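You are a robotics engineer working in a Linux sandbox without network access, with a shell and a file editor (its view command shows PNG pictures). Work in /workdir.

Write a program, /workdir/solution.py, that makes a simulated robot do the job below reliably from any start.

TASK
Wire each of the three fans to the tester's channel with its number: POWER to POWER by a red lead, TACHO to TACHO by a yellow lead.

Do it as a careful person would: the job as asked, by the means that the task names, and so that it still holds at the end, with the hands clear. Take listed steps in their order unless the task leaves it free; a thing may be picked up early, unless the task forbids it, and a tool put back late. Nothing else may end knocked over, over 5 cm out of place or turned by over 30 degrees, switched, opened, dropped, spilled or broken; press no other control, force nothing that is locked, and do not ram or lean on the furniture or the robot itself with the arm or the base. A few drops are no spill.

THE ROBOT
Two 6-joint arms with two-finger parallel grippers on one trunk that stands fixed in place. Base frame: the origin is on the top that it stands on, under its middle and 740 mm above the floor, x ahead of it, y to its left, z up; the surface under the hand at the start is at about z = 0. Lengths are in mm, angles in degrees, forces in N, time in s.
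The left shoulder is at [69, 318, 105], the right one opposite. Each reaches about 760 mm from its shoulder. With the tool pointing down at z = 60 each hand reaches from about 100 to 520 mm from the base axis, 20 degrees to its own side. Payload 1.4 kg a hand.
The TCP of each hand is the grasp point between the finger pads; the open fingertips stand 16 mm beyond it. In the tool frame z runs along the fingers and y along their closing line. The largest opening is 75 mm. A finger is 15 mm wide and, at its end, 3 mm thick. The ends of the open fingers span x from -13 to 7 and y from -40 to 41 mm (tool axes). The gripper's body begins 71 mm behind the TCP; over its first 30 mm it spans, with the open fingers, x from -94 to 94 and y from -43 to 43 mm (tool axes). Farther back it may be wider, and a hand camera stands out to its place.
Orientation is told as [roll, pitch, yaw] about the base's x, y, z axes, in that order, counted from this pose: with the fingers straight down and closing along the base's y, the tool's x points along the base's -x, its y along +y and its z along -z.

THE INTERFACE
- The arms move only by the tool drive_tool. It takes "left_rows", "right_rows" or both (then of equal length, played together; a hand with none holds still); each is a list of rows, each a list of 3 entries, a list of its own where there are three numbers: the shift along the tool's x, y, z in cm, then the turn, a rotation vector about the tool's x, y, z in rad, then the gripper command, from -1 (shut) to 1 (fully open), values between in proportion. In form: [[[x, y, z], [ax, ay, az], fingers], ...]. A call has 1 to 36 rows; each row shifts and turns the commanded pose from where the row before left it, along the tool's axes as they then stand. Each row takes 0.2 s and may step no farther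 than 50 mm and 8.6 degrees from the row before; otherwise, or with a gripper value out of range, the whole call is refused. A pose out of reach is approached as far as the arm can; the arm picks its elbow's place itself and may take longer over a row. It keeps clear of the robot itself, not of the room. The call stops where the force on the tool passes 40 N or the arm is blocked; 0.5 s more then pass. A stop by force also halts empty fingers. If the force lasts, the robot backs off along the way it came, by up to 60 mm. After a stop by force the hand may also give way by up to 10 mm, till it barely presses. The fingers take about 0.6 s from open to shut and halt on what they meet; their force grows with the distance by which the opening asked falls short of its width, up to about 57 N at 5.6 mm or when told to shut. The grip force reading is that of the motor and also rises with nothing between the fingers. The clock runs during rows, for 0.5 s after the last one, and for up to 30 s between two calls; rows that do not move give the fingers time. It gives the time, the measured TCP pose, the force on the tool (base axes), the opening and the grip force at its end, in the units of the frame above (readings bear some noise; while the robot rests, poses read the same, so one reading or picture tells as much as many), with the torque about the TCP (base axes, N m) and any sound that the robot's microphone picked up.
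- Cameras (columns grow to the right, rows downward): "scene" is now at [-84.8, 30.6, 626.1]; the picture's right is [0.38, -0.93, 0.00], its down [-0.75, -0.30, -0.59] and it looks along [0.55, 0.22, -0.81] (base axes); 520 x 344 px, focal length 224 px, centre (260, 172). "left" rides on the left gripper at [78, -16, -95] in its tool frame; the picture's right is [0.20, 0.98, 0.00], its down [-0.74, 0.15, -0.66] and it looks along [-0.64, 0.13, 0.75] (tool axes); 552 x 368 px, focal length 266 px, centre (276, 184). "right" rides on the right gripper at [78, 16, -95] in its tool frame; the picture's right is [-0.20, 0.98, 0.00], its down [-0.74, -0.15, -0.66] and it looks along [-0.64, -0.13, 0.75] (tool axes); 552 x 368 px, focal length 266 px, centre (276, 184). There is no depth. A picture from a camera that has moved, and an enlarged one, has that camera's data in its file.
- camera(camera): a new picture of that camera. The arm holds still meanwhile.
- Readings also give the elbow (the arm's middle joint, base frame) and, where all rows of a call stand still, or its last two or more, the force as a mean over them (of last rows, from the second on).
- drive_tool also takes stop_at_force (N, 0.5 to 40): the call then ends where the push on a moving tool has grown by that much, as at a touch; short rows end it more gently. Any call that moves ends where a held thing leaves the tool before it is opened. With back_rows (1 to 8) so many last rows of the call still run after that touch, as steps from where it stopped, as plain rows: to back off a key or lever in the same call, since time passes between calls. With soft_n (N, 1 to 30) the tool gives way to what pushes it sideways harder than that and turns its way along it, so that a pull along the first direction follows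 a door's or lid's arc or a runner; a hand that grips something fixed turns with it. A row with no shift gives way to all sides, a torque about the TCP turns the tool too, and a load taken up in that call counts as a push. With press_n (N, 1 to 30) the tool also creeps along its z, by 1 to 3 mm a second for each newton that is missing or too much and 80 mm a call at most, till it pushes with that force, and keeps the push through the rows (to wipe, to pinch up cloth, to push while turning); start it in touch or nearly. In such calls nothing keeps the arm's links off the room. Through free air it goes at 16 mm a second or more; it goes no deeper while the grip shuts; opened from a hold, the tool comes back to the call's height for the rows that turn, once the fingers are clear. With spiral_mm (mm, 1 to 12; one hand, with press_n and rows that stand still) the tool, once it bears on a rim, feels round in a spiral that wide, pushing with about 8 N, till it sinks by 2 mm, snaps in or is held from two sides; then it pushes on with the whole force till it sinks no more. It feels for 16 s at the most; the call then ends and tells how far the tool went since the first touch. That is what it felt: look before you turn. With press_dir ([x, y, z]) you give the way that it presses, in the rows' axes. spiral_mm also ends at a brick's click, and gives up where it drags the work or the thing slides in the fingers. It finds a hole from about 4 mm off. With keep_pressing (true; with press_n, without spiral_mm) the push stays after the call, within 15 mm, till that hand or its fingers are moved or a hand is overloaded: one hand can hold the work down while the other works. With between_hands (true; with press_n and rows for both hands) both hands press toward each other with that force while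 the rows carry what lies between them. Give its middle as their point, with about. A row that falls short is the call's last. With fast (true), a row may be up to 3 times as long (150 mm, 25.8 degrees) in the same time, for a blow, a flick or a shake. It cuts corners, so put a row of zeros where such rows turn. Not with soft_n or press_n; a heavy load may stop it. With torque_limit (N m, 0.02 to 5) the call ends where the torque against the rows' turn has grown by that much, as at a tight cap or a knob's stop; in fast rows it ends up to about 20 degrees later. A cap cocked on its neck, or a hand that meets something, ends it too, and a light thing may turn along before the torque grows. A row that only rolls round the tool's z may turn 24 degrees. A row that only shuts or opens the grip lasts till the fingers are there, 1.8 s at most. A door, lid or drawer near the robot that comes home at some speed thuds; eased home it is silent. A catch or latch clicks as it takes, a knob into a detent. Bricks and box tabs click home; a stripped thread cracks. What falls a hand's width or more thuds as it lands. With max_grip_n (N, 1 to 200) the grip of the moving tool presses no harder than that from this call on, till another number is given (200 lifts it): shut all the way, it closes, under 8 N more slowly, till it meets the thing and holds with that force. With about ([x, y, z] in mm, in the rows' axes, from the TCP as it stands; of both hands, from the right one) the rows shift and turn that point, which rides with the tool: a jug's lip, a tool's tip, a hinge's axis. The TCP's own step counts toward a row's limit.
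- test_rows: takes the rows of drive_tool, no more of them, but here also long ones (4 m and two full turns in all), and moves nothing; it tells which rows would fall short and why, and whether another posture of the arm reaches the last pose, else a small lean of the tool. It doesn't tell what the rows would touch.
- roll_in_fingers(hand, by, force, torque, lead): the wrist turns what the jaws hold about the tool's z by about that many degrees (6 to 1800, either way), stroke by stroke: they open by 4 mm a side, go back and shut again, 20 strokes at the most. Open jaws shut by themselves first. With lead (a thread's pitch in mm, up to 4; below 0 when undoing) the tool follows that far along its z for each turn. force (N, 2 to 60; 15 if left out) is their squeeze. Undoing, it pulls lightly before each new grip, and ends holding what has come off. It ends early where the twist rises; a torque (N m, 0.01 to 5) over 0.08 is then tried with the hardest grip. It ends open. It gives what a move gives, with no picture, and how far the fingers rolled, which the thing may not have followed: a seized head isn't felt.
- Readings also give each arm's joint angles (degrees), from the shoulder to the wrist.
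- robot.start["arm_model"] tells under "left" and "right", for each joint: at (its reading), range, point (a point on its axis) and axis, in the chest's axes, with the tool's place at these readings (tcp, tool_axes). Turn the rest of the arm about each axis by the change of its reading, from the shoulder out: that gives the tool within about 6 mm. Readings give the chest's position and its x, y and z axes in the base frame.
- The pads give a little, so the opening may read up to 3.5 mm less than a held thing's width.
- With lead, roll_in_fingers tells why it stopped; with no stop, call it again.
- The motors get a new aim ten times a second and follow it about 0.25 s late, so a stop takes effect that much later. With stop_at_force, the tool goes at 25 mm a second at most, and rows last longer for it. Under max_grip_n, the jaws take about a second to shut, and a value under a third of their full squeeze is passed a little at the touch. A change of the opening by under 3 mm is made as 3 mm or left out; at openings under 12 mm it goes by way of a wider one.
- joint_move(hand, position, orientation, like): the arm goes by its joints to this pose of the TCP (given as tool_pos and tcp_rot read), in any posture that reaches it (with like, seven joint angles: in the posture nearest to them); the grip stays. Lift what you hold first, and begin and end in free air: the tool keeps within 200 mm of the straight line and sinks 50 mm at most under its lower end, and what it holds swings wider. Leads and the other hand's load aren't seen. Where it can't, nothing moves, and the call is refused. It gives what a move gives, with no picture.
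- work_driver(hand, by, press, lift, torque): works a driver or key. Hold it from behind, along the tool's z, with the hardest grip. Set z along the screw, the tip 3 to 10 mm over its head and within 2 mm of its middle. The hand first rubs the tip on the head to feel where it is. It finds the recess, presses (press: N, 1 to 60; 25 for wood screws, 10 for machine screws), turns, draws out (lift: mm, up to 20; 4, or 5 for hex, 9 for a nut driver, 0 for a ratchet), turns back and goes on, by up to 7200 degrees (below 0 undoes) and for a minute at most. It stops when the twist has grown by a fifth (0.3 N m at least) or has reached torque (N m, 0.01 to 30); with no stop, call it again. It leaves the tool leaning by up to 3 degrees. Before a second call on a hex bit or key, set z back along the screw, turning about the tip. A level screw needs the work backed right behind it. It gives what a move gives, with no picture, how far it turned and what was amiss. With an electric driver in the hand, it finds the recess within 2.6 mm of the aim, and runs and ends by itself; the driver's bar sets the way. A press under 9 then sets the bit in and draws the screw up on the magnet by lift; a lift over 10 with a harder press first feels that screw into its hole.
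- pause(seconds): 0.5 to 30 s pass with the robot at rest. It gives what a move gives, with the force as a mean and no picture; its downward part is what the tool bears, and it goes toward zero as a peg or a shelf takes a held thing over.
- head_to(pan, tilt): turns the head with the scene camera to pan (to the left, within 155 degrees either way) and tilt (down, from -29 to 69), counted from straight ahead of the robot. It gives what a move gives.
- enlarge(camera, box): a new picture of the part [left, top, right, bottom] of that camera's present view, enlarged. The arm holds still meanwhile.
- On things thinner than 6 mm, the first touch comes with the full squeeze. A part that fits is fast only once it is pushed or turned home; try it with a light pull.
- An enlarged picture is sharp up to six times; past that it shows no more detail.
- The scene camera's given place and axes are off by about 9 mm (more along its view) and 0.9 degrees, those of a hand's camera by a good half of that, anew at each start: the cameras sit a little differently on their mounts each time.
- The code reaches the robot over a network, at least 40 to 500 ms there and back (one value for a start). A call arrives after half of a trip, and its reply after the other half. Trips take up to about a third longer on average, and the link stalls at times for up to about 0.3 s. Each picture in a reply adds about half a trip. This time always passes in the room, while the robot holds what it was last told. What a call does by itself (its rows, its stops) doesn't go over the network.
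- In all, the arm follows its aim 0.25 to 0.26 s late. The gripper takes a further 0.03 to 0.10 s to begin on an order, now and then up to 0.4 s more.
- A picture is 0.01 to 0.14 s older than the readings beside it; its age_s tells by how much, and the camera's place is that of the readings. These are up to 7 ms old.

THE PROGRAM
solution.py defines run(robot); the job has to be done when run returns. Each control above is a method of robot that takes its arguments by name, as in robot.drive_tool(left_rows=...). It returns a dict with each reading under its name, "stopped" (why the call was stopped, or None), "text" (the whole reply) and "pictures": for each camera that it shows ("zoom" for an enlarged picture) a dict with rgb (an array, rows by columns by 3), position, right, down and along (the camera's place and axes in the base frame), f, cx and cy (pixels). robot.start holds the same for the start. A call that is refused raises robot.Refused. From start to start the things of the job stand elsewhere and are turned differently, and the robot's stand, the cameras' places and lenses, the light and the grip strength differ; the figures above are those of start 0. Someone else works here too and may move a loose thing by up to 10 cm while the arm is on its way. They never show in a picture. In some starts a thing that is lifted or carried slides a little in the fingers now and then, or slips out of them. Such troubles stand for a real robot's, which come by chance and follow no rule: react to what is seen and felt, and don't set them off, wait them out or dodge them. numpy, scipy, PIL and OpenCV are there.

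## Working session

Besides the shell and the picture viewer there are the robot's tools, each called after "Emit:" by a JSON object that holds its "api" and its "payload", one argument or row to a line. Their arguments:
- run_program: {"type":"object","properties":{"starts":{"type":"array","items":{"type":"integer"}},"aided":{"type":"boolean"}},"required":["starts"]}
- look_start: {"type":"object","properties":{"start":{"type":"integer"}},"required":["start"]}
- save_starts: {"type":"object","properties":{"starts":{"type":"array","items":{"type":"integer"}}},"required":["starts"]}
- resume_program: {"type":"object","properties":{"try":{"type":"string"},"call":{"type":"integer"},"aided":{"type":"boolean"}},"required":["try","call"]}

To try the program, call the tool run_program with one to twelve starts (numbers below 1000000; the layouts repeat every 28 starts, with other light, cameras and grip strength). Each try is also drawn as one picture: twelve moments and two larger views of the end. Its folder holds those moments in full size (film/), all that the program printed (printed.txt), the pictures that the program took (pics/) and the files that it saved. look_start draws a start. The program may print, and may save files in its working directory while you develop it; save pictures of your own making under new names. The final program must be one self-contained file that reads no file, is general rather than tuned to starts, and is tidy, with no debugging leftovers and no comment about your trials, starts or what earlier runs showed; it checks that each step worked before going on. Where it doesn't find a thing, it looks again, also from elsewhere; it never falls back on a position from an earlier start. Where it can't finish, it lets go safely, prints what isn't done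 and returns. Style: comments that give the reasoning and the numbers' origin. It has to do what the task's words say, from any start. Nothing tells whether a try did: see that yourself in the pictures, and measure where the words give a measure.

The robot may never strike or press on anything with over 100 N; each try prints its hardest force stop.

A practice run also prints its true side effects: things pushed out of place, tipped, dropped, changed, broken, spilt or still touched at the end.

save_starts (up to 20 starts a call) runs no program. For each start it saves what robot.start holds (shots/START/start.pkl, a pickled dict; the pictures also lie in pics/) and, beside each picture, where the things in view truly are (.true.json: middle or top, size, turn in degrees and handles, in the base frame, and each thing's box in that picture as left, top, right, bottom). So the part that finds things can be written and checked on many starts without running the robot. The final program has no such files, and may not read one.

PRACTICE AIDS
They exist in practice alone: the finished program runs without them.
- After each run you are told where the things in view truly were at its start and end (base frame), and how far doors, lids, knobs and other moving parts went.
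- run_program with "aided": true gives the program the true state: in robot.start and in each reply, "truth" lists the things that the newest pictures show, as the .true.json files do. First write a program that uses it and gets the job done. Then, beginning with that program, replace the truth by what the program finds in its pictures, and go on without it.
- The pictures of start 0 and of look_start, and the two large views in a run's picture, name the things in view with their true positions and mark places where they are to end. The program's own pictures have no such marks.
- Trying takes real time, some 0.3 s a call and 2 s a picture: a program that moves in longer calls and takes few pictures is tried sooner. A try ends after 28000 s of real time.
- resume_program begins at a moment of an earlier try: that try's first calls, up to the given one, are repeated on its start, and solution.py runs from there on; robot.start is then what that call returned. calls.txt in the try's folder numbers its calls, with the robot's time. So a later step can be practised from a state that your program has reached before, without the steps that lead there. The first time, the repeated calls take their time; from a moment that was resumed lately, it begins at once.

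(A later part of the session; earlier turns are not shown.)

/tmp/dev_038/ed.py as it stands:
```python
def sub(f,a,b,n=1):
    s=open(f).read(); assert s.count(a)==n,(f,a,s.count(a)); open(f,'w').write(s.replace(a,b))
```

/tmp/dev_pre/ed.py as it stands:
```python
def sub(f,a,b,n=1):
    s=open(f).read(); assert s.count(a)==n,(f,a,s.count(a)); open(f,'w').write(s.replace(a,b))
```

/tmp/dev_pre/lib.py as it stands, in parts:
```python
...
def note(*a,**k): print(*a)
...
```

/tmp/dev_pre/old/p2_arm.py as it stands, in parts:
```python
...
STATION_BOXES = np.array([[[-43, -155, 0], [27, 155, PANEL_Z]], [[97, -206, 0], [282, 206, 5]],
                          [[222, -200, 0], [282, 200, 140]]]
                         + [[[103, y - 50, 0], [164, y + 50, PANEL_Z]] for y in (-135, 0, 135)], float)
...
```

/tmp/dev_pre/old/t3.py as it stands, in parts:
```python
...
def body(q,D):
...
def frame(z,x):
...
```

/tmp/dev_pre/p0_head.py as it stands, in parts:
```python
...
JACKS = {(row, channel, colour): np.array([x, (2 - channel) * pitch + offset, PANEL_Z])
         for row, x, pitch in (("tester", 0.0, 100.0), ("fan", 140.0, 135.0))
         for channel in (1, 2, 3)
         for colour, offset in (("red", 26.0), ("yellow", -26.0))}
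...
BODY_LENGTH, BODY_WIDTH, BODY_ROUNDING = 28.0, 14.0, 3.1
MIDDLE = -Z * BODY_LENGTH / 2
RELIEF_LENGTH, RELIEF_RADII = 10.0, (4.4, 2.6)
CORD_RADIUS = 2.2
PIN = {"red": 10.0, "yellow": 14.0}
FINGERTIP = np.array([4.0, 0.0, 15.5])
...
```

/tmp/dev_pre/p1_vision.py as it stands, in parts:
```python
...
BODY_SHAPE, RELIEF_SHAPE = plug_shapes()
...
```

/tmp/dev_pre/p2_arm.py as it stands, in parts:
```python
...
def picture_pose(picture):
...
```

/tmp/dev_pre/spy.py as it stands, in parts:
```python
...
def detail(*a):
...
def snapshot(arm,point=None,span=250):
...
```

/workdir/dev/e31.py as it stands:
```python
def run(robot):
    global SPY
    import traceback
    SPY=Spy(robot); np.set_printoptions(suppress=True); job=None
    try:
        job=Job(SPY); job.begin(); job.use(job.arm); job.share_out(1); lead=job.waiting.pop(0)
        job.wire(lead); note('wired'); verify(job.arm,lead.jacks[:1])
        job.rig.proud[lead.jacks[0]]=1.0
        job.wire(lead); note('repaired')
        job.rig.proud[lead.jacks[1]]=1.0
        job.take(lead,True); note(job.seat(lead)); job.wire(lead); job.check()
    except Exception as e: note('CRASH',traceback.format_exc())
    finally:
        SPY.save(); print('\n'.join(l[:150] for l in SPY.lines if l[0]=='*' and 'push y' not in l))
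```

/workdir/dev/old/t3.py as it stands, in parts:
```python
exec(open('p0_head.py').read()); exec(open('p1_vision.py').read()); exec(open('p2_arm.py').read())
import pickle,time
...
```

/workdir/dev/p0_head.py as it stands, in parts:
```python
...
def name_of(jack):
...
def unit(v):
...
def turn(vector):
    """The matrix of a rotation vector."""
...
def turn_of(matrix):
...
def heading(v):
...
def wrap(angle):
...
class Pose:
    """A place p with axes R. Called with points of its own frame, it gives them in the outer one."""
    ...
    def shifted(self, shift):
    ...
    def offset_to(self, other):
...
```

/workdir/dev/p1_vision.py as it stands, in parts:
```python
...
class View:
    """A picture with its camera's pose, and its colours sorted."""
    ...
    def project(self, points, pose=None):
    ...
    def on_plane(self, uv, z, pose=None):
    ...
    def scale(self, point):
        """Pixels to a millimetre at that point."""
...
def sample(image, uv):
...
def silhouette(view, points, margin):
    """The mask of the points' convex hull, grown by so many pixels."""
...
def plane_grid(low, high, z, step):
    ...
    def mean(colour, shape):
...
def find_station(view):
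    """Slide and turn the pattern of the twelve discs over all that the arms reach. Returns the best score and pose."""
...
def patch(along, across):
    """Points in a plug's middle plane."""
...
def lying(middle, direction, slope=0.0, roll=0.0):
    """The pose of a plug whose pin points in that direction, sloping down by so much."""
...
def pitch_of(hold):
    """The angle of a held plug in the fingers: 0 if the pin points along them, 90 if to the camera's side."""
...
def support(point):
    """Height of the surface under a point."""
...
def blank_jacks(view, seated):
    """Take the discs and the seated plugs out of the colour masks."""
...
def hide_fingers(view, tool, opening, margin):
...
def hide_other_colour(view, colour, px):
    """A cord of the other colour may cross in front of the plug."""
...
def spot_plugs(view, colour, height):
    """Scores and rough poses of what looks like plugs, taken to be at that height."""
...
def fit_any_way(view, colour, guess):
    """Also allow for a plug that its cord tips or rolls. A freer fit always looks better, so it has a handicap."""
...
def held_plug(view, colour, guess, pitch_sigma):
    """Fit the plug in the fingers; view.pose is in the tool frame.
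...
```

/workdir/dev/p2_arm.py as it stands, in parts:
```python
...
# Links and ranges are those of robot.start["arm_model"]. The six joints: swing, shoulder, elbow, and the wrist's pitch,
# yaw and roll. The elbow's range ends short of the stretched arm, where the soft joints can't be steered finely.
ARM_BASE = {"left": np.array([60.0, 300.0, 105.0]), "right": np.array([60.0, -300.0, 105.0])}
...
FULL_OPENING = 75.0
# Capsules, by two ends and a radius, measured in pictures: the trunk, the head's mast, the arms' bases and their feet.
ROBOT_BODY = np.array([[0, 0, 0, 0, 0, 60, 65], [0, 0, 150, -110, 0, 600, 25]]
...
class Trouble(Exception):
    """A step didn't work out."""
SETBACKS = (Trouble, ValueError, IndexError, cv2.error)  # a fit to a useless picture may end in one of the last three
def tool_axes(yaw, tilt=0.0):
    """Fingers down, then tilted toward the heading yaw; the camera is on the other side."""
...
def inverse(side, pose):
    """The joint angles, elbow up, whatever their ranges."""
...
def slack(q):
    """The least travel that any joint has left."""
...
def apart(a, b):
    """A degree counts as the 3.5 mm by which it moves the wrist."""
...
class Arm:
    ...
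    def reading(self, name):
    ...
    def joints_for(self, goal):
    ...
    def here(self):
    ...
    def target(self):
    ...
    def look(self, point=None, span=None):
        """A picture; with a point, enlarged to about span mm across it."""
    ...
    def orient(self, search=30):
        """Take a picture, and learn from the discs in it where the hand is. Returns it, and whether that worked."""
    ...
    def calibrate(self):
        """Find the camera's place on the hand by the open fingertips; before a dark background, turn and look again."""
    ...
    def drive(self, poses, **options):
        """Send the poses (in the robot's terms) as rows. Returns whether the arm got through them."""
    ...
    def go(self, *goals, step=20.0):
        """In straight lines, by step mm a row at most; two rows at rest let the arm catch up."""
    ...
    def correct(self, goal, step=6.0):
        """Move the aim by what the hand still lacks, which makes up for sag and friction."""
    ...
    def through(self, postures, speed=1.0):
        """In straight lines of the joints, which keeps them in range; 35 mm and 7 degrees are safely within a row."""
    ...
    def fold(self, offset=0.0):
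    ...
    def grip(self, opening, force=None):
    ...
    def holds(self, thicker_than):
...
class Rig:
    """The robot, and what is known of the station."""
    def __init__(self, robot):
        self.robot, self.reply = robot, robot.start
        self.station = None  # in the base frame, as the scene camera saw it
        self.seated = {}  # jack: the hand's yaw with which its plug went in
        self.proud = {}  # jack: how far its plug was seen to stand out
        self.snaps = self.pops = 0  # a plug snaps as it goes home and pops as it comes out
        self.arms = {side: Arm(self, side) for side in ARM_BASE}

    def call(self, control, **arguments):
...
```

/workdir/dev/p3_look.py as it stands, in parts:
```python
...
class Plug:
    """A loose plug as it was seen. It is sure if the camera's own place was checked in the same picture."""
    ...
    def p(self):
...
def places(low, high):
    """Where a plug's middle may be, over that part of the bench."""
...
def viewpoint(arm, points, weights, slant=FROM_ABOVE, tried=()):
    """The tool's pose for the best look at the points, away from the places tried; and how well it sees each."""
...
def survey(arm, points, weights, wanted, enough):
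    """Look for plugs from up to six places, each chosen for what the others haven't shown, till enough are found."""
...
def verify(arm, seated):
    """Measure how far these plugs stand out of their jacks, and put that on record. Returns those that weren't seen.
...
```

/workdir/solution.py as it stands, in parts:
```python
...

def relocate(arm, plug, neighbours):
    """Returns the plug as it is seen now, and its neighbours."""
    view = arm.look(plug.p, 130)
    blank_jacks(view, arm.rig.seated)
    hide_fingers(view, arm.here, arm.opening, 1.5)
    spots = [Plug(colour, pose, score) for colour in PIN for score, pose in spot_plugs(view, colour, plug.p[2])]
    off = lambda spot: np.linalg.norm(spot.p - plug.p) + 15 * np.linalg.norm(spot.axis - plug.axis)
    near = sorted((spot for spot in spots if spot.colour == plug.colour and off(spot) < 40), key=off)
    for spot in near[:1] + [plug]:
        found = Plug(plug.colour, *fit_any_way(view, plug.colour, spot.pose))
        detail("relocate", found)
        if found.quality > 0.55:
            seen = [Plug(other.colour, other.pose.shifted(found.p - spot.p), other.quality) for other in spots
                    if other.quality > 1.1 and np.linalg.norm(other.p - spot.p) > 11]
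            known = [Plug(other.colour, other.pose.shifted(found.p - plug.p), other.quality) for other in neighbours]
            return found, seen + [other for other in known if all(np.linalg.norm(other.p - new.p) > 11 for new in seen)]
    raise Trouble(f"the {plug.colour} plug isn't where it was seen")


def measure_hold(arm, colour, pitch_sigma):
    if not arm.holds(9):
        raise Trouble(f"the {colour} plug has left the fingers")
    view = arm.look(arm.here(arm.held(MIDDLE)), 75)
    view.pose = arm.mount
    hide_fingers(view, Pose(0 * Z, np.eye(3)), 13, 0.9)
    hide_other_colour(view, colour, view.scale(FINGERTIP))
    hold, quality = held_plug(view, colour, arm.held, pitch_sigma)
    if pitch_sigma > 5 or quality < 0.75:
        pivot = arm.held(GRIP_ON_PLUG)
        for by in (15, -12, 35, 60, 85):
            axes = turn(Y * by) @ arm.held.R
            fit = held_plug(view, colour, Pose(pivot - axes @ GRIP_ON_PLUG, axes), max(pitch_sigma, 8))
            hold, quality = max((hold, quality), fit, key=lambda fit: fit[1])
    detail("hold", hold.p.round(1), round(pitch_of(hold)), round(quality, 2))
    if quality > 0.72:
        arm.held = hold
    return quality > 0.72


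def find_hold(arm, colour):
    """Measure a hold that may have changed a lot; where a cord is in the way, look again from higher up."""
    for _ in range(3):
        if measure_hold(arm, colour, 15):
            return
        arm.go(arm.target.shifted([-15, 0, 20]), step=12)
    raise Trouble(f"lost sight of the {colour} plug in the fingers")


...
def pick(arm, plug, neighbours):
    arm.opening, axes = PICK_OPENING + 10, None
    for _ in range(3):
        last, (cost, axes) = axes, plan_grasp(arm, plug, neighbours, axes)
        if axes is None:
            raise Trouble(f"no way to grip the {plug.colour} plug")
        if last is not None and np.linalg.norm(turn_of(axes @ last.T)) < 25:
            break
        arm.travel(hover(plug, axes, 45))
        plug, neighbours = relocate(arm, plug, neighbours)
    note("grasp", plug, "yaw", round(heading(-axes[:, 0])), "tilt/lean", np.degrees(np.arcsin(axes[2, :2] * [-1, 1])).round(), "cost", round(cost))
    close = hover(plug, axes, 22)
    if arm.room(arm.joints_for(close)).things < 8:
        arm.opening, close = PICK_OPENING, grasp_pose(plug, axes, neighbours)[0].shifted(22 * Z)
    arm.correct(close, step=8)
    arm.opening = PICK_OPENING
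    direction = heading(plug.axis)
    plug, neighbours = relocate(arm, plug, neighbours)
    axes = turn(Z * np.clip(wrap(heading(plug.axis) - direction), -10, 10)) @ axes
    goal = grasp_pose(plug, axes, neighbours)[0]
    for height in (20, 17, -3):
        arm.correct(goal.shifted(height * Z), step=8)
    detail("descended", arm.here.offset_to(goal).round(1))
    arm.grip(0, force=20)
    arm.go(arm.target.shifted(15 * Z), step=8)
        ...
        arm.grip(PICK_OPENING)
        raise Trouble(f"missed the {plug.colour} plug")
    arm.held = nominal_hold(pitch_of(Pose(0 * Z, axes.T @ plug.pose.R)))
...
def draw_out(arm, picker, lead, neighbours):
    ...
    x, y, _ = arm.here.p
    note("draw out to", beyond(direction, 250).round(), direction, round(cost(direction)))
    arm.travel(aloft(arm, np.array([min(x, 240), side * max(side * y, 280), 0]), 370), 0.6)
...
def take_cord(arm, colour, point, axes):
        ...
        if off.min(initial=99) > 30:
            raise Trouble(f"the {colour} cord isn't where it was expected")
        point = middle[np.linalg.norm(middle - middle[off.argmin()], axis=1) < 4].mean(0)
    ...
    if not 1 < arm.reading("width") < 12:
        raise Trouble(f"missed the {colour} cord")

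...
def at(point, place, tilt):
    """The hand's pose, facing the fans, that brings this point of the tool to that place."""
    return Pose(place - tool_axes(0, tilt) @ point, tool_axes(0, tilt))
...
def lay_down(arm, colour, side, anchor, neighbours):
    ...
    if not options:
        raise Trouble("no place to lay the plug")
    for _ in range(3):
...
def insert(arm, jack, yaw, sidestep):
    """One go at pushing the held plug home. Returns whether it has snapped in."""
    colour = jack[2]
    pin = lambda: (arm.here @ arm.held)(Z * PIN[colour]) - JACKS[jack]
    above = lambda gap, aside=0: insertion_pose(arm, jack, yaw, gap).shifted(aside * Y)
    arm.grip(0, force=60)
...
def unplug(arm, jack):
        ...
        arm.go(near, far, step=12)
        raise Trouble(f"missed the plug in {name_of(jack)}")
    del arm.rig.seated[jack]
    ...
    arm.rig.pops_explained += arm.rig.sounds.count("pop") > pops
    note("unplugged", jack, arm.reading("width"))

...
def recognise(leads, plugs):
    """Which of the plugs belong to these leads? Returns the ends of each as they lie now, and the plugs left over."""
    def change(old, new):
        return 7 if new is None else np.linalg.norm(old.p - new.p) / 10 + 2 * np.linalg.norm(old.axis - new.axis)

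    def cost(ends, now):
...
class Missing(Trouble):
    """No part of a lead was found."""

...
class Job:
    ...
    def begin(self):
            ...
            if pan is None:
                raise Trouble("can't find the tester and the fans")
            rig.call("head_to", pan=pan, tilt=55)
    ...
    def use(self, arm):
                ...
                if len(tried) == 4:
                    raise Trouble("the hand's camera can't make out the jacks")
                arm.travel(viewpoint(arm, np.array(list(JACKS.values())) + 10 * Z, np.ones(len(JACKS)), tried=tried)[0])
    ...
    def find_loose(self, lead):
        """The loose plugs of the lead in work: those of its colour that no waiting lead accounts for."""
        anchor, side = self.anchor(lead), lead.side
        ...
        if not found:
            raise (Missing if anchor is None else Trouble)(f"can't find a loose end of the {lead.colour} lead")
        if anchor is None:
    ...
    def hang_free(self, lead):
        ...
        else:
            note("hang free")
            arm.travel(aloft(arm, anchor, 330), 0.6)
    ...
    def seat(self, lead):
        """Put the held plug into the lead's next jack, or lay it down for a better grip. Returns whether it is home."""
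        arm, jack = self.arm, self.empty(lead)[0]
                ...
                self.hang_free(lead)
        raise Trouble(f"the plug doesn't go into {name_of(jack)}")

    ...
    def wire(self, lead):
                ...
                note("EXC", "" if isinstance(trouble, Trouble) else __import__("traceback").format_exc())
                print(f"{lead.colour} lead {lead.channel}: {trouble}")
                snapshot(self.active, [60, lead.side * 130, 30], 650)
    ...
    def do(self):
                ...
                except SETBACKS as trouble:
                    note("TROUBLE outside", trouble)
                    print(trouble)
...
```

```bash
cd /workdir/dev; cat > p4_skills.py <<'EOF'


# ---------------------------------------------------------------------------------------------------------------------
# Picking up
# ---------------------------------------------------------------------------------------------------------------------

# The pads' very ends go on the rear third of the body. The plug then swings about that point when its front is pushed,
# and once it is in line with the fingers, these end 13 mm above the pin, clear of the panel.
GRIP_ON_PLUG = np.array([0.0, 0.0, -20.0])
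GRIP_ON_TOOL = np.array([-3.0, 0.0, 9.0])
PICK_OPENING = 30.0  # 8 mm to spare on each side, yet narrow enough to pass between a lead's two plugs
FINGER_ENDS = np.array([[x, y * (PICK_OPENING / 2 + 1.5), z] for x, z in ((4, 16), (-3, 13), (-11, 9)) for y in (-1, 1)])
PLUG_ALONE = 14.8  # a body reads 13 to 14 mm; more is a grip on its corners, or on a cord as well
UPRIGHT = 38  # the greatest pitch at which the wrist can still set a held plug upright over a jack


def body_distance(points):
    """From a plug's body, in its frame."""
    half = np.array([BODY_WIDTH, BODY_WIDTH, BODY_LENGTH]) / 2
    return np.linalg.norm(np.maximum(np.abs(points - MIDDLE) - half, 0), axis=-1)


def nominal_hold(pitch):
    axes = turn(Y * pitch)
    return Pose(GRIP_ON_TOOL - axes @ GRIP_ON_PLUG, axes)


def hover(plug, axes, height):
    """Short of the grip, midway between straight up and back along the fingers."""
    return Pose(plug.pose(GRIP_ON_PLUG) - axes @ GRIP_ON_TOOL + height * unit(Z - axes[:, 2]), axes)


def grasp_pose(plug, axes, neighbours):
    """The pose for the grip, how far it was raised to stay off the ground, and the fingers' distance from other plugs.

    It goes up to 4 mm deeper where the ground allows, and off centre where a neighbour is in a finger's way.
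    """
    pose = Pose(plug.pose(GRIP_ON_PLUG) - axes @ GRIP_ON_TOOL, axes)
    near = [plug] + [other for other in neighbours if np.linalg.norm(other.p - plug.p) < 50]

    def room(shift):
        ends = pose(FINGER_ENDS + shift * Y)
        return min(6, *(body_distance(other.pose.inverse()(ends)).min() for other in near)) - abs(shift) / 20

    shift = max((0, 3, -3, 6, -6, 8.5, -8.5), key=room)
    sunk = max(support(end) - end[2] for end in pose(FINGER_ENDS + shift * Y))
    return pose.shifted(axes[:, 1] * shift + Z * max(sunk, -4)), sunk, room(shift)


def plan_grasp(arm, plug, neighbours, keep=None):
    """The cost and the tool's axes of the best grip; of similar ones, that nearest to the axes keep.

    Best is a grip that can go straight to a jack. Next, one with the pin to the camera's side, which can be stood up at
    the wall. Any other only serves to lay the plug down better. The pads should meet the body's faces squarely.
    """
    options = []
    for pitch in (25, 35, 48, 62, 70, 80, 90, 100, 115, -35, -48, -62, -70, -80, -90, -100, -110, -120, -130):
        for roll, skew in itertools.product(range(0, 360, 10), (0, 12, -12, 24, -24)):
            axes = plug.pose.R @ turn(Z * roll) @ turn(X * skew) @ turn(-Y * pitch)
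            lean = abs((roll + 45) % 90 - 45)
            work = 0 if 0 < pitch < UPRIGHT else 15 if 0 < pitch <= 100 else 75
            cost = work + skew ** 2 / 20 + lean ** 2 / 12 + max(abs(pitch) - 62, 0) ** 2 / 50
            # Within 45 degrees of the vertical; within 31 to the side where the gripper's body would meet the mat.
            if axes[2, 2] < -0.7 and axes[2, 0] < 0.52:
                options.append((cost + (0 if keep is None else np.linalg.norm(axes - keep) * 10), axes))
    best = (np.inf, None)
    for cost, axes in sorted(options, key=lambda option: option[0]):
        if cost > best[0]:
            break
        pose, sunk, beside = grasp_pose(plug, axes, neighbours)
        q = arm.joints_for(pose)
        travel = min(slack(q), slack(arm.joints_for(hover(plug, axes, 30))))
        if travel < 3 or sunk > 7:
            continue
        room = arm.room(q, PICK_OPENING)
        if room.solid > 0:
            cost += 3 * max(10 - travel, 0) + 5 * max(8 - room.solid, 0) + 5 * max(2 - beside, 0)
            cost += max(-room.cords, 0) / 1.5 + 4 * max(50 - q[2], 0)  # the last for an arm that is nearly stretched
            best = min(best, (cost, axes), key=lambda option: option[0])
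    return best


def relocate(arm, plug, neighbours):
    """The plug and its neighbours as they are seen now, from close by; someone may have moved them meanwhile."""
    view = arm.look(plug.p, 130)
    blank_jacks(view, arm.rig.seated)
    hide_fingers(view, arm.here, arm.opening, 1.5)
    spots = [Plug(colour, pose, score) for colour in PIN for score, pose in spot_plugs(view, colour, plug.p[2])]
    off = {spot: np.linalg.norm(spot.p - plug.p) + 15 * np.linalg.norm(spot.axis - plug.axis) for spot in spots}
    near = sorted((spot for spot in spots if spot.colour == plug.colour and off[spot] < 40), key=off.get)
    for spot in near[:1] + [plug]:
        found = Plug(plug.colour, *fit_any_way(view, plug.colour, spot.pose))
        detail("relocate", found)
        if found.quality > 0.55:
            seen = [Plug(other.colour, other.pose.shifted(found.p - spot.p), other.quality) for other in spots
                    if other.quality > 1.1 and np.linalg.norm(other.p - spot.p) > 11]
            known = [Plug(other.colour, other.pose.shifted(found.p - plug.p), other.quality) for other in neighbours]
            return found, seen + [old for old in known if all(np.linalg.norm(old.p - new.p) > 11 for new in seen)]
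    raise Trouble(f"the {plug.colour} plug isn't where it was seen")


def measure_hold(arm, colour, pitch_sigma):
    """Check that the plug is still in the fingers, and see how it sits now. Returns whether it could be made out."""
    if not arm.holds(9):
        raise Trouble(f"the {colour} plug has left the fingers")
    view = arm.look(arm.here(arm.held(MIDDLE)), 75)
    view.pose = arm.mount
    hide_fingers(view, Pose(0 * Z, np.eye(3)), 13, 0.9)
    hide_other_colour(view, colour, view.scale(FINGERTIP))
    hold, quality = held_plug(view, colour, arm.held, pitch_sigma)
    if pitch_sigma > 5 or quality < 0.75:  # it may have swung about the pads by more than a fit can follow
        pivot = arm.held(GRIP_ON_PLUG)
        for by in (15, -12, 35, 60, 85):
            axes = turn(Y * by) @ arm.held.R
            fit = held_plug(view, colour, Pose(pivot - axes @ GRIP_ON_PLUG, axes), max(pitch_sigma, 8))
            hold, quality = max((hold, quality), fit, key=lambda fit: fit[1])
    detail("hold", hold.p.round(1), round(pitch_of(hold)), round(quality, 2))
    if quality > 0.72:
        arm.held = hold
    return quality > 0.72


def find_hold(arm, colour):
    """Measure a hold that may have changed a lot; where a cord is in the way, look again from higher up."""
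    for _ in range(3):
        if measure_hold(arm, colour, 15):
            return
        arm.go(arm.target.shifted([-15, 0, 20]), step=12)
    raise Trouble(f"lost sight of the {colour} plug in the fingers")


def pick(arm, plug, neighbours):
    """Close in on the plug, looking afresh at each stop, and lift it by 45 mm."""
    arm.opening, axes = PICK_OPENING + 10, None  # wider while looking, so that the fingers don't cover the plug
    for _ in range(3):
        last, axes = axes, plan_grasp(arm, plug, neighbours, axes)[1]
        if axes is None:
            raise Trouble(f"no way to grip the {plug.colour} plug")
        if last is not None and np.linalg.norm(turn_of(axes @ last.T)) < 25:
            break
        arm.travel(hover(plug, axes, 45))
        plug, neighbours = relocate(arm, plug, neighbours)
    note("grasp", plug, "yaw", round(heading(-axes[:, 0])), "tilt/lean", np.degrees(np.arcsin(axes[2, :2] * [-1, 1])).round())
    close = hover(plug, axes, 22)
    if arm.room(arm.joints_for(close)).things < 8:  # beside a wall: narrow at once, and straight from above
        arm.opening, close = PICK_OPENING, grasp_pose(plug, axes, neighbours)[0].shifted(22 * Z)
    arm.correct(close, step=8)
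    arm.opening = PICK_OPENING
    direction = heading(plug.axis)
    plug, neighbours = relocate(arm, plug, neighbours)
    axes = turn(Z * np.clip(wrap(heading(plug.axis) - direction), -10, 10)) @ axes
    goal = grasp_pose(plug, axes, neighbours)[0]
    for height in (20, 17, -3):  # twice just above the body, to get in line; then down till the fingertips touch
        arm.correct(goal.shifted(height * Z), step=8)
    detail("descended", arm.here.offset_to(goal).round(1))
    arm.grip(0, force=20)
    arm.go(arm.target.shifted(15 * Z), step=8)
    if not 11 < arm.reading("width") < PLUG_ALONE:
        arm.grip(PICK_OPENING)
        raise Trouble(f"missed the {plug.colour} plug")
    arm.held = nominal_hold(pitch_of(Pose(0 * Z, axes.T @ plug.pose.R)))
    arm.go(arm.target.shifted(30 * Z), step=12)
    measure_hold(arm, plug.colour, 2)


# ---------------------------------------------------------------------------------------------------------------------
# Keeping the leads in order. A side is 1 for the left of the station and -1 for its right.
# ---------------------------------------------------------------------------------------------------------------------

# A cord is about 380 mm long. With one end in a jack it arches up first, which leaves this much to reach over the mat.
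TETHER = 240
FOOTPRINT = patch(range(-36, 16, 3), range(-15, 16, 3))  # of a plug with a finger on each side


def unfitness(arm, place, direction, neighbours):
    """How bad a place on the mat is for a plug that is to be picked up again: for the arm, and for the other leads."""
    postures = {tilt: arm.joints_for(Pose(place + 3 * Z, tool_axes(direction + 180, tilt))) for tilt in (-15, 5)}
    leads = [other.p - np.outer([-10, 20, 50, 80, 110, 140], other.axis) for other in neighbours]
    crowding = sum(max(60 - np.linalg.norm(lead - place, axis=1).min(), 0) for lead in leads)
    return crowding + min(tilt + 15 + 4 * max(20 - slack(q), 0) + 2 * max(25 - arm.room(q, PICK_OPENING).solid, 0)
                          for tilt, q in postures.items())


def aloft(arm, point, height):
    """The pose in which the lead hangs down over that point. That high, the wrist only reaches with the hand tilted."""
    bearing = heading(point - arm.base)
    place = np.r_[point[:2], height] - turn(Z * bearing) @ X * 50
    poses = [Pose(place, tool_axes(bearing, tilt)) for tilt in (45, 55, 65, 75)]
    return max(poses, key=lambda pose: min(slack(arm.joints_for(pose)), 10))


def draw_out(arm, picker, lead, neighbours):
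    """Lift the whole lead off the bench, and let its other end down where the picker will get at it easily.

    Dragged along the mat, a lead would sweep the others with it. Lowered beyond the reach of its tether, its free end
    is afterwards drawn toward the jack by a few centimetres, which lays it flat with its pin pointing outward.
    """
    jack, side = lead.jacks[0], lead.side

    def beyond(direction, distance):
        return (JACKS[jack] + turn(Z * direction) @ X * distance) * [1, 1, 0] + Z * BODY_WIDTH / 2

    def cost(direction):
        q = arm.joints_for(aloft(arm, beyond(direction, 300), 230))
        tried = sum(abs(direction - before) < 12 for before in lead.drawn)  # what has led nowhere isn't repeated
        return (unfitness(picker, beyond(direction, 250), direction, neighbours) + abs(abs(direction) - 120) / 3
                + 4 * max(40 - arm.room(q).solid, 0) + 60 * tried)

    direction = min(side * np.arange(85, 141, 5), key=cost)
    if arm.held:
        lead.drawn.append(direction)
    x, y, _ = arm.here.p
    note("draw out to", beyond(direction, 250).round(), direction, round(cost(direction)))
    arm.travel(aloft(arm, np.array([min(x, 240), side * max(side * y, 280), 0]), 370), 0.6)
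    arm.travel(aloft(arm, beyond(direction, 310), 370), 0.6)
    arm.travel(aloft(arm, beyond(direction, 290), 220), 0.4)


def cord_pose(point, axes):
    """With the pads' ends round that point of a cord, and the lowest corner of the fingers on the mat."""
    pose = Pose(point - axes @ [1, 0, 14], axes)
    return pose.shifted(-Z * pose(FINGER_ENDS * [1, 0.2, 1])[:, 2].min())


def plan_tow(arm, ends):
    """A lead whose plugs are hard to get at is fetched by its cord. Returns the cost, the point and the tool's axes."""
    options = []
    attitudes = list(itertools.product(range(-45, 46, 15), range(-20, 41, 10), range(-20, 21, 10), (0, 180)))
    for plug, behind in itertools.product(ends, (35, 60, 85, 110)):  # that far, the stiff cord still runs straight
        point = plug.pose(-Z * (BODY_LENGTH + RELIEF_LENGTH + behind)) * [1, 1, 0] + CORD_RADIUS * Z
        for skew, tilt, lean, sense in attitudes:
            axes = turn(Z * (heading(plug.axis) + sense + skew)) @ turn(X * lean) @ tool_axes(0, tilt)
            options.append((behind / 10 + skew ** 2 / 100 + lean ** 2 / 20 + (tilt + 20) ** 2 / 200, point, axes))
    best = (np.inf, None, None)
    for cost, point, axes in sorted(options, key=lambda option: option[0]):
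        if cost > best[0]:
            break
        q = arm.joints_for(cord_pose(point, axes))
        travel = min(slack(q), slack(arm.joints_for(cord_pose(point, axes).shifted(30 * Z))))
        if travel > 3 and support(point) == 0:
            room = arm.room(q, PICK_OPENING)
            if room.solid > 3:
                cost += 3 * max(15 - travel, 0) + 3 * max(18 - room.solid, 0) + max(-room.cords, 0) / 1.5
                best = min(best, (cost, point, axes), key=lambda option: option[0])
    return best


def take_cord(arm, colour, point, axes):
    """Close in on the nearest middle of a cord, looking afresh at each stop, and lift it."""
    arm.opening = PICK_OPENING + 10
    arm.travel(cord_pose(point, axes).shifted(35 * Z))
    for height in (15, 12, -7):  # below zero, so that the soft arm surely has its fingertips on the mat
        view = arm.look(point, 130)
        depth = cv2.distanceTransform(view.mask[colour].astype(np.uint8), cv2.DIST_L2, 3) / view.scale(point)
        ridge = (depth > 0.6 * CORD_RADIUS) & (cv2.dilate(depth, np.ones((31, 31))) < 4)  # no plug's body nearby
        middles = view.on_plane(np.argwhere(ridge)[:, ::-1], CORD_RADIUS)
        off = np.linalg.norm(middles - point, axis=1)
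        if off.min(initial=np.inf) > 30:
            raise Trouble(f"the {colour} cord isn't where it was expected")
        point = middles[np.linalg.norm(middles - middles[off.argmin()], axis=1) < 4].mean(0)
        arm.opening = PICK_OPENING
        arm.correct(cord_pose(point, axes).shifted(height * Z), step=8)
    arm.correct(cord_pose(point, axes).shifted(-5 * Z), step=8)
    arm.grip(0, force=30)
    arm.go(arm.target.shifted(45 * Z), step=12)
    note("cord", point.round(), "yaw", round(heading(-axes[:, 0])), "tilt/lean", np.degrees(np.arcsin(axes[2, :2] * [-1, 1])).round(), arm.reading("width"))
    if not 1 < arm.reading("width") < 12:
        raise Trouble(f"missed the {colour} cord")


def put_down(arm, side):
    """Let go of a cord, low over the open mat beside the tester."""
    place = np.array([30, side * 225, 45])
    arm.travel(Pose(place, tool_axes(heading(place - arm.base))), 0.5)
    arm.grip(PICK_OPENING)
    arm.go(arm.target.shifted(60 * Z))


def lay_down(arm, colour, side, anchor, neighbours):
    """Put the held plug on the open mat, turned for a good grip. anchor is the jack of its other end, if it has one."""
    pitch = pitch_of(arm.held)
    tilt = np.clip(pitch - 90 * np.sign(pitch), -28, 35)  # the plug as level as the hand's body allows
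    corners = np.vstack([arm.held(BODY_SHAPE), arm.held([Z * PIN[colour]]), [FINGERTIP]])
    lowest = (corners @ tool_axes(0, tilt).T)[:, 2].min()
    options = []
    for place in plane_grid((-40, 215), (141, 306), BODY_WIDTH / 2, 30).reshape(-1, 3) * [1, side, 1]:
        stretch = 0 if anchor is None else max(np.linalg.norm((place - anchor)[:2]) - TETHER + 20, 0)
        outward = side * 120 if anchor is None else heading(place - anchor)
        for direction in range(0, 360, 15):
            axes = tool_axes(direction + 180 * (pitch > 0), tilt)
            pose = Pose(np.r_[(place - axes @ arm.held(MIDDLE))[:2], 2 - lowest], axes)
            q = arm.joints_for(pose)
            if slack(q) > 2 and arm.room(q, PICK_OPENING).solid > 10:
                bend = abs(wrap(direction - outward))  # an anchored cord that is bent far springs its plug back
                cost = (3 * stretch + bend / 5 + (anchor is not None) * max(bend - 60, 0) + 4 * max(8 - slack(q), 0)
                        + abs(abs(place[1]) - 275) / 5 + abs(place[0] - 20) / 10
                        + unfitness(arm, place, direction, neighbours))
                options.append([cost, pose, lying(place, direction)])
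    if not options:
        raise Trouble("no place to lay the plug")
    for _ in range(3):  # look before letting go: on a cord, the plug would lie askew and be gripped together with it
        chosen = min(options, key=lambda option: option[0])
        _, pose, laid = chosen
        note("lay", Plug(colour, laid, 0), "pitch", round(pitch), "cost", round(chosen[0]))
        arm.travel(pose.shifted(45 * Z), 0.6)
        view = arm.look()
        hide_fingers(view, arm.here, BODY_WIDTH, 3)
        held = (arm.here @ arm.held)(np.vstack([BODY_SHAPE, RELIEF_SHAPE]))
        view.hidden |= silhouette(view, held, 3 * view.scale(arm.here.p))
        clutter = (view.mask["red"] | view.mask["yellow"]) & ~view.hidden
        for option in options:
            option[0] += 300 * sample(clutter, view.project(option[2](FOOTPRINT))).mean()
        if chosen[0] < min(option[0] for option in options) + 15:
            break
    arm.correct(pose, step=8)
    arm.grip(PICK_OPENING)
    arm.held = None
    arm.go(arm.target.shifted(50 * Z), step=12)
    return Plug(colour, laid, 0.0)


# ---------------------------------------------------------------------------------------------------------------------
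# Standing a plug up, and plugging it in
# ---------------------------------------------------------------------------------------------------------------------

WALL_X = STATION_BOXES[0, 1, 0]  # the tester's wall that faces the fans
PUSH = 25  # toward the firm end of the 6 to 30 N that a push fit takes, and well short of the arm's stop at 40


def at(point, place, tilt):
    """The hand's pose, facing the fans, that brings this point of the tool to that place."""
    return Pose(place - tool_axes(0, tilt) @ point, tool_axes(0, tilt))


def wall_site(arm, side):
    """The outermost place at the wall where the hand fits between the seated plugs."""
    def room(site):
        return min(arm.room(arm.joints_for(at(FINGERTIP, site + [12, 0, 45], 30)), BODY_WIDTH).solid, 3)

    return max((np.array([WALL_X, side * y, 0]) for y in (140, 100, 50, 0)), key=room)


def stand_up(arm, colour, side):
    """Swing the held plug in line with the fingers.

    Its pin is set against the wall at half height. With the grip eased, the fingertips move up to the wall's top edge,
    and the hand tilts back till the wall lies along the plug. The tester is screwed down, and it takes a few newtons.
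    """
    pitch, tip, site = pitch_of(arm.held), arm.held(Z * PIN[colour]), wall_site(arm, side)
    first, last = np.clip(pitch - 35, 15, 38), np.clip(-4 - 0.4 * (pitch - 62), -10, -4)  # the hand's tilts
    while slack(arm.joints_for(at(FINGERTIP, site + [-25, 0, 40], last))) < 3 and last < 10:
        last += 2
    start = at(tip, site + [5, 0, 22], first)
    if abs(arm.here.p[1]) > 155 and arm.here.p[2] < 150:  # come in along the lane, so that the cord trails behind
        arm.travel(start.shifted([5, side * 90, 35]), 0.6)
    arm.travel(start.shifted([5, 0, 35]), 0.6)
    arm.orient()
    if arm.here(tip)[0] < WALL_X + 6:
        arm.correct(start.shifted([5, 0, 35]), step=8)
    arm.correct(start, step=8)
    arm.grip(0, force=2)
    if pitch - first > 42:  # a pin that is nearly level would rise over the wall before it touched
        arm.correct(start.shifted([-11, 0, 3]), step=4)
    for tilt, gap in ((first - 4, 9), ((first + last) / 2, 4), (last, 0)):
        goal = at(FINGERTIP, site + [gap, 0, 41], tilt)
        for _ in range(5):
            arm.correct(goal.shifted(-3 * X), step=4)
            short, lag = arm.here.offset_to(goal), arm.target.offset_to(arm.here)
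            # The soft arm pushes by how far it lags its aim; 42 mm is about 15 N, and must do.
            if (short[0] > -2 - gap / 3 and abs(short[2]) < 4 + gap) or lag[0] > 42:
                break
    arm.grip(0, force=60)
    arm.go(arm.here.shifted(8 * X), Pose(arm.here.p + [22, 0, 45], tool_axes(0, 20)), step=8)
    arm.held = Pose([-1, 0, 29], turn(Y * 25))  # what this should leave, as a first guess for the fit
    find_hold(arm, colour)
    note("push y", site[1], "p0", round(pitch), "tilt", round(last), short[[0, 2, 4]].round(0), lag[[0, 2, 4]].round(0), "->", arm.held.p.round(0), round(pitch_of(arm.held)))


def insertion_pose(arm, jack, yaw, gap):
    """With the held plug upright, and its pin's tip that far above the jack."""
    return Pose(JACKS[jack] + Z * (PIN[jack[2]] + gap), tool_axes(yaw)) @ arm.held.inverse()


def plan_insertion(arm, jack):
    """The hand's best yaw (the pins are round), or None if the plug can't be pushed home as it is held."""
    best = (-np.inf, None)
    for yaw in range(-90, 91, 10):
        home, above = (arm.joints_for(insertion_pose(arm, jack, yaw, gap)) for gap in (-PIN[jack[2]], 20))
        travel, room = min(slack(home), slack(above)), arm.room(home, BODY_WIDTH)
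        if travel > 2 and room.solid > -0.5:
            best = max(best, (min(travel, 12) + min(room.solid, 14) + min(room.cords, 0) / 5 - abs(yaw) / 15, yaw))
    return best[1] if 0 < pitch_of(arm.held) < UPRIGHT + 4 and arm.reading("width") < PLUG_ALONE else None


def press(arm, poses, **options):
    """Push along the held plug through these poses. Returns whether it snapped in."""
    snaps, along = arm.rig.snaps, arm.held.R[:, 2].tolist()
    if arm.drive(poses, press_n=PUSH, press_dir=along, **options):
        # The arm is still sprung. A stop by force relaxes it, and sets the commanded pose to the measured one.
        arm.drive([arm.aim.shifted(arm.aim.R @ along * depth) for depth in range(1, 7)], stop_at_force=0.5)
    arm.aim = arm.read
    arm.orient(12)
    return arm.rig.snaps > snaps


def rock(arm, colour):
    """Push on while leaning the plug round its pin's tip by a few degrees, which frees one that is canted."""
    tip = Pose(arm.held(Z * PIN[colour]), arm.held.R)
    circle = [[3 * np.sin(a), 3 * np.cos(a)] for a in np.linspace(0, 2 * np.pi, 19)]
    leans = [[0, a] for a in (0, 0, 0, 1, 2, 3, 4, 4)] + circle + [[0, 2]] * 2
    note("rocking")
    return press(arm, [arm.aim @ tip @ Pose(0 * Z, turn([*lean, 0])) @ tip.inverse() for lean in leans])


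def insert(arm, jack, yaw, sidestep):
    """One go at pushing the held plug home. Returns whether it has snapped in.

    With a sidestep, the pin comes in low from that side, to sweep away a cord that may be lying across the jack.
    """
    colour = jack[2]

    def pin():
        return (arm.here @ arm.held)(Z * PIN[colour]) - JACKS[jack]

    def above(gap, aside=0):
        return insertion_pose(arm, jack, yaw, gap).shifted(aside * Y)

    arm.grip(0, force=60)
    arm.travel(above(30, sidestep), 0.6)
    arm.orient()
    arm.correct(above(16, sidestep))
    measure_hold(arm, colour, 3)
    if sidestep:
        for gap, aside in ((3, sidestep), (1.5, sidestep), (1.5, -sidestep / 2)):
            arm.orient(12)
            arm.correct(above(gap, aside))
    # Look and correct till the pin is over the hole, as closely as the joints' friction allows; then set it in.
    for gap in (2.5 if sidestep else 5, 2.5, 2.5, 2.5, 2.5, 2.5):
        arm.orient(12)
        lean = np.degrees(np.linalg.norm((arm.here @ arm.held).R[:2, 2]))
        if np.linalg.norm(pin()[:2]) < 0.8 and lean < 1.5 and pin()[2] < 4.5:
            break
        arm.correct(above(gap))
    for _ in range(3):
        arm.correct(above(-2.5))
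        arm.orient(12)
        detail("set in", pin().round(1))
        if pin()[2] < 0.5 and np.linalg.norm(pin()[:2]) < 1.2:
            break
    note("insert", jack, "yaw", yaw, "tip", pin().round(1), round(lean, 1), 0, "->", end="")
    home = press(arm, [arm.aim] * 10, spiral_mm=4)
    note(pin().round(1), home, start="")
    in_hole = np.linalg.norm(pin()[:2]) < 2 - min(pin()[2], 0) / 2
    if home or (in_hole and rock(arm, colour)):
        release(arm, jack, yaw)
        if not home:  # it went in hard, so something may be caught under it
            verify(arm, [jack])
        return True
    arm.go(arm.here.shifted(35 * Z), step=5)
    return False


def way_out(arm, pose):
    """Two stops on the way up from a seated plug: backward, out from under its cord, as far as the robot allows."""
    back = unit(pose.R[:, 0] * [1, 1, 0])
    ways = [(pose.shifted(12 * share * back + 25 * Z), pose.shifted(45 * share * back + 70 * Z))
            for share in (1, 0.5, 0)]
    return max(ways, key=lambda way: min(12, *(arm.room(arm.joints_for(stop)).robot for stop in way)))


def release(arm, jack, yaw):
    arm.held = None
    arm.rig.seated[jack] = yaw
    arm.grip(BESIDE_PLUG)
    arm.go(*way_out(arm, arm.target), step=12)


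def unplug(arm, jack):
    """Take a plug out of its jack by its body, with the grip with which it went in."""
    rig, hold = arm.rig, nominal_hold(20)
    goal = Pose(JACKS[jack] + Z * (rig.proud.get(jack, 0) + 1), tool_axes(rig.seated[jack])) @ hold.inverse()
    arm.opening = BESIDE_PLUG
    near, far = way_out(arm, goal)
    arm.travel(far)
    for pose in (near, goal, goal):
        arm.orient()
        arm.correct(pose, step=8)
    arm.grip(0, force=60)
    if not arm.holds(11):
        arm.grip(BESIDE_PLUG)
        arm.go(near, far, step=12)
        raise Trouble(f"missed the plug in {name_of(jack)}")
    del rig.seated[jack]
    rig.proud.pop(jack, None)
    arm.held, pops = hold, rig.pops
    arm.go(arm.target.shifted(45 * Z), step=4)
    rig.pops = max(pops, rig.pops - 1)  # this one was meant
    note("unplugged", jack, arm.reading("width"))
EOF
PYTHONPATH=. python3 - <<'EOF'
from ed import sub
sub('p4_skills.py','''PUSH = 25  #''','''BESIDE_PLUG = 26.0  # an opening that frees a seated plug and leaves its neighbour, 48 mm away, untouched
PUSH = 25  #''')
sub('p2_arm.py','''yaw and roll. The elbow's range ends short of the stretched arm, where the soft joints can't be steered finely.''','''yaw and roll. The swing is trimmed to what is needed, and the elbow's range ends short of the stretched arm, where the
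# soft joints can't be steered finely.''')
sub('p2_arm.py','''self.snaps = self.pops = 0  # a plug snaps as it goes home and pops as it comes out''','''self.snaps = 0  # a plug snaps as it goes home,
        self.pops = 0  # and pops as it comes out; these are the ones that haven't been looked into''')
EOF
cat > p5_job.py <<'EOF'


# ---------------------------------------------------------------------------------------------------------------------
# The job
# ---------------------------------------------------------------------------------------------------------------------

def unlike_a_lead(a, b):
    """0 for two plugs that lie as those of an untouched lead do: in a U, side by side and 48 mm apart."""
    gap = a.p - b.p
    return abs(np.linalg.norm(gap) - 48) / 5 + np.linalg.norm(a.axis - b.axis) * 6 + abs(gap @ a.axis) / 5


def pair_up(plugs, limit=8):
    pairs = []
    for a, b in sorted(itertools.combinations(plugs, 2), key=lambda pair: unlike_a_lead(*pair)):
        if a.colour == b.colour and unlike_a_lead(a, b) < limit and not any(a in pair or b in pair for pair in pairs):
            pairs.append((a, b))
    return pairs


def recognise(leads, plugs):
    """Which of the plugs belong to these leads? Returns the ends of each as they lie now, and the plugs left over.

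    An end may have been shoved a little by a passing cord, or be out of sight; or someone has moved the whole lead.
    """
    def change(old, new):
        return 7 if new is None else np.linalg.norm(old.p - new.p) / 10 + 2 * np.linalg.norm(old.axis - new.axis)

    def cost(ends, now):
        shoved = sum(map(change, ends, now))
        moved = 3 + unlike_a_lead(*now) + shoved / 10 if len(now) == 2 and None not in now else np.inf
        return min(shoved, moved)

    found, rest = [], list(plugs)
    for lead in leads:
        near = [plug for plug in rest if plug.colour == lead.colour and np.linalg.norm(plug.p - lead.ends[0].p) < 200]
        now = min(itertools.permutations(near + [None] * 2, len(lead.ends)), key=lambda now: cost(lead.ends, now))
        found.append([new or old for old, new in zip(lead.ends, now)])
        rest = [plug for plug in rest if plug not in now]
    return found, rest


class Missing(Trouble):
    """No part of a lead was found."""


class Lead:
    """One of the six connections. Only one lead is in work at a time, so that no two ends can be mixed up."""

    def __init__(self, channel, colour):
        self.channel, self.colour = channel, colour
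        self.jacks = [(row, channel, colour) for row in ("fan", "tester")]
        self.side = np.sign(JACKS[self.jacks[0]][1])  # where its loose end is kept
        self.ends = []  # its plugs, while it waits untouched
        self.last_seen = []  # where to look first for a plug that has been handled
        self.drawn = []  # the directions in which it has been drawn out


class Job:
    def __init__(self, robot):
        self.rig = Rig(robot)
        self.leads = [Lead(channel, colour) for channel in (1, 2, 3) for colour in PIN]
        self.waiting = []  # leads that have been found, in the order in which they are to be wired
        self.unseen = []  # jacks whose plugs have snapped in, but couldn't be inspected
        self.arm = None  # the one nearer to the station: it reaches all jacks, and does all but fetch a far lead
        self.active = None  # the one that isn't parked

    def begin(self):
        """Raise both hands, and find the station; the head looks round if it isn't in view."""
        rig = self.rig
        picture = rig.robot.start["pictures"]["scene"]
        for arm in rig.arms.values():
            arm.through([arm.joints - [0, 15, 0, 0, 0, 0]])
        for pan in (0, 35, -35, 70, -70, None):
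            score, station = find_station(View(picture, picture_pose(picture)))
            if score > len(JACKS) / 2:
                break
            if pan is None:
                raise Trouble("can't find the tester and the fans")
            rig.call("head_to", pan=pan, tilt=55)
            picture = rig.call("camera", camera="scene")["pictures"]["scene"]
        rig.station = station
        self.arm, self.active = sorted(rig.arms.values(), key=lambda arm: np.linalg.norm(arm.base))

    def use(self, arm):
        """Park the other arm. At its first use, an arm finds its camera's place, and its own by a look at the jacks."""
        if self.active is not arm:
            self.active.fold()
            self.active = arm
        if not arm.sightings:
            arm.calibrate()
            discs, tried = np.array(list(JACKS.values())) + 10 * Z, []
            while not arm.sightings:
                if len(tried) == 4:
                    raise Trouble("the hand's camera can't make out the jacks")
                arm.travel(viewpoint(arm, discs, np.ones(len(discs)), tried=tried)[0])
                tried.append(arm.orient(45)[0].pose.p)

    # ----- How things stand

    def empty(self, lead):
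        """Its jacks that have no plug fully home."""
        return [jack for jack in lead.jacks if jack not in self.rig.seated or jack in self.rig.proud]

    def anchor(self, lead):
        return next((JACKS[jack] for jack in lead.jacks if jack in self.rig.seated), None)

    @property
    def spares(self):
        return [plug for lead in self.waiting for plug in lead.ends]

    @property
    def out_of_time(self):
        return self.rig.reply["clock"] > 7000  # several times what the whole job takes

    # ----- Finding the leads

    def share_out(self, side):
        """Find the leads on one side of the station, and give each a channel of that side or the middle one."""
        untouched = sorted((lead for lead in self.leads if len(self.empty(lead)) == 2),
                           key=lambda lead: side * lead.channel)
        if not untouched:
            return

        def own(plugs):
            return [plug for plug in plugs if plug.p[1] * side > 0]

        def enough(plugs, views):  # half of the six leads lie on each side
            return views >= 2 and len(pair_up(own(plugs))) >= min(len(untouched), 3)

        points = places((-150, 110), (400, 400)) * [1, side, 1]
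        plugs = own(survey(self.arm, points, 1.0 * (points[:, 2] < 10), PIN, enough))
        stock = pair_up(plugs, 30)
        stock += [(plug,) for plug in plugs if plug.quality > 0.8 and not any(plug in pair for pair in stock)]
        for colour in PIN:
            found = sorted((ends for ends in stock if ends[0].colour == colour), key=lambda ends: -ends[0].p[0])
            for lead, ends in zip((lead for lead in untouched if lead.colour == colour), found):
                lead.ends, lead.side = list(ends), np.sign(2 - lead.channel) or side
                self.waiting.append(lead)
        self.waiting.sort(key=lambda lead: abs(JACKS[lead.jacks[0]][1]))

    def find_loose(self, lead):
        """The loose plugs of the lead in work: those of its colour that no waiting lead accounts for."""
        anchor, side = self.anchor(lead), lead.side
        centre = np.array([100, side * 260]) if anchor is None else anchor[:2]
        # Where to look: within a cord's length, rather on its own side, rather on the mat, and first where it was.
        points = places((-220, -420), (420, 420))
        weights = 0.01 + ((np.linalg.norm(points[:, :2] - centre, axis=1) < 330)
                          * np.where(points[:, 1] * side > 60, 1, 0.1) * np.where(points[:, 2] < 20, 1, 0.3))
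        for plug in lead.last_seen:
            weights += 20 * (np.linalg.norm(points - plug.p, axis=1) < 50)

        def loose(plugs):
            rest = [plug for plug in recognise(self.waiting, plugs)[1] if plug.colour == lead.colour]
            twins = [] if anchor is None else sum(pair_up(rest, 5), ())  # an untouched lead that isn't on the list
            return [plug for plug in rest
                    if plug not in twins and np.linalg.norm(plug.p[:2] - centre) < 370 and plug.p[1] * side > -170]

        least = 2 if any(other.colour == lead.colour for other in self.waiting) else 1  # a second view, against mix-ups
        plugs = survey(self.arm, points, weights, [lead.colour], lambda plugs, views: views >= least and loose(plugs))
        found = loose(plugs)
        for other, ends in zip(self.waiting, recognise(self.waiting, plugs)[0]):
            other.ends = ends
        if not found:
            raise (Missing if anchor is None else Trouble)(f"can't find a loose end of the {lead.colour} lead")
        if anchor is None:
            return found
        return [min(found, key=lambda plug: np.linalg.norm(plug.p - [30, side * 260, 0]) / 500 - plug.quality)]

    # ----- Getting a plug into the hand

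    def others(self, plug, ends):
        return self.spares + [end for end in ends if end is not plug]

    def easiest(self, ends):
        """The end with the cheapest grip, and that cost."""
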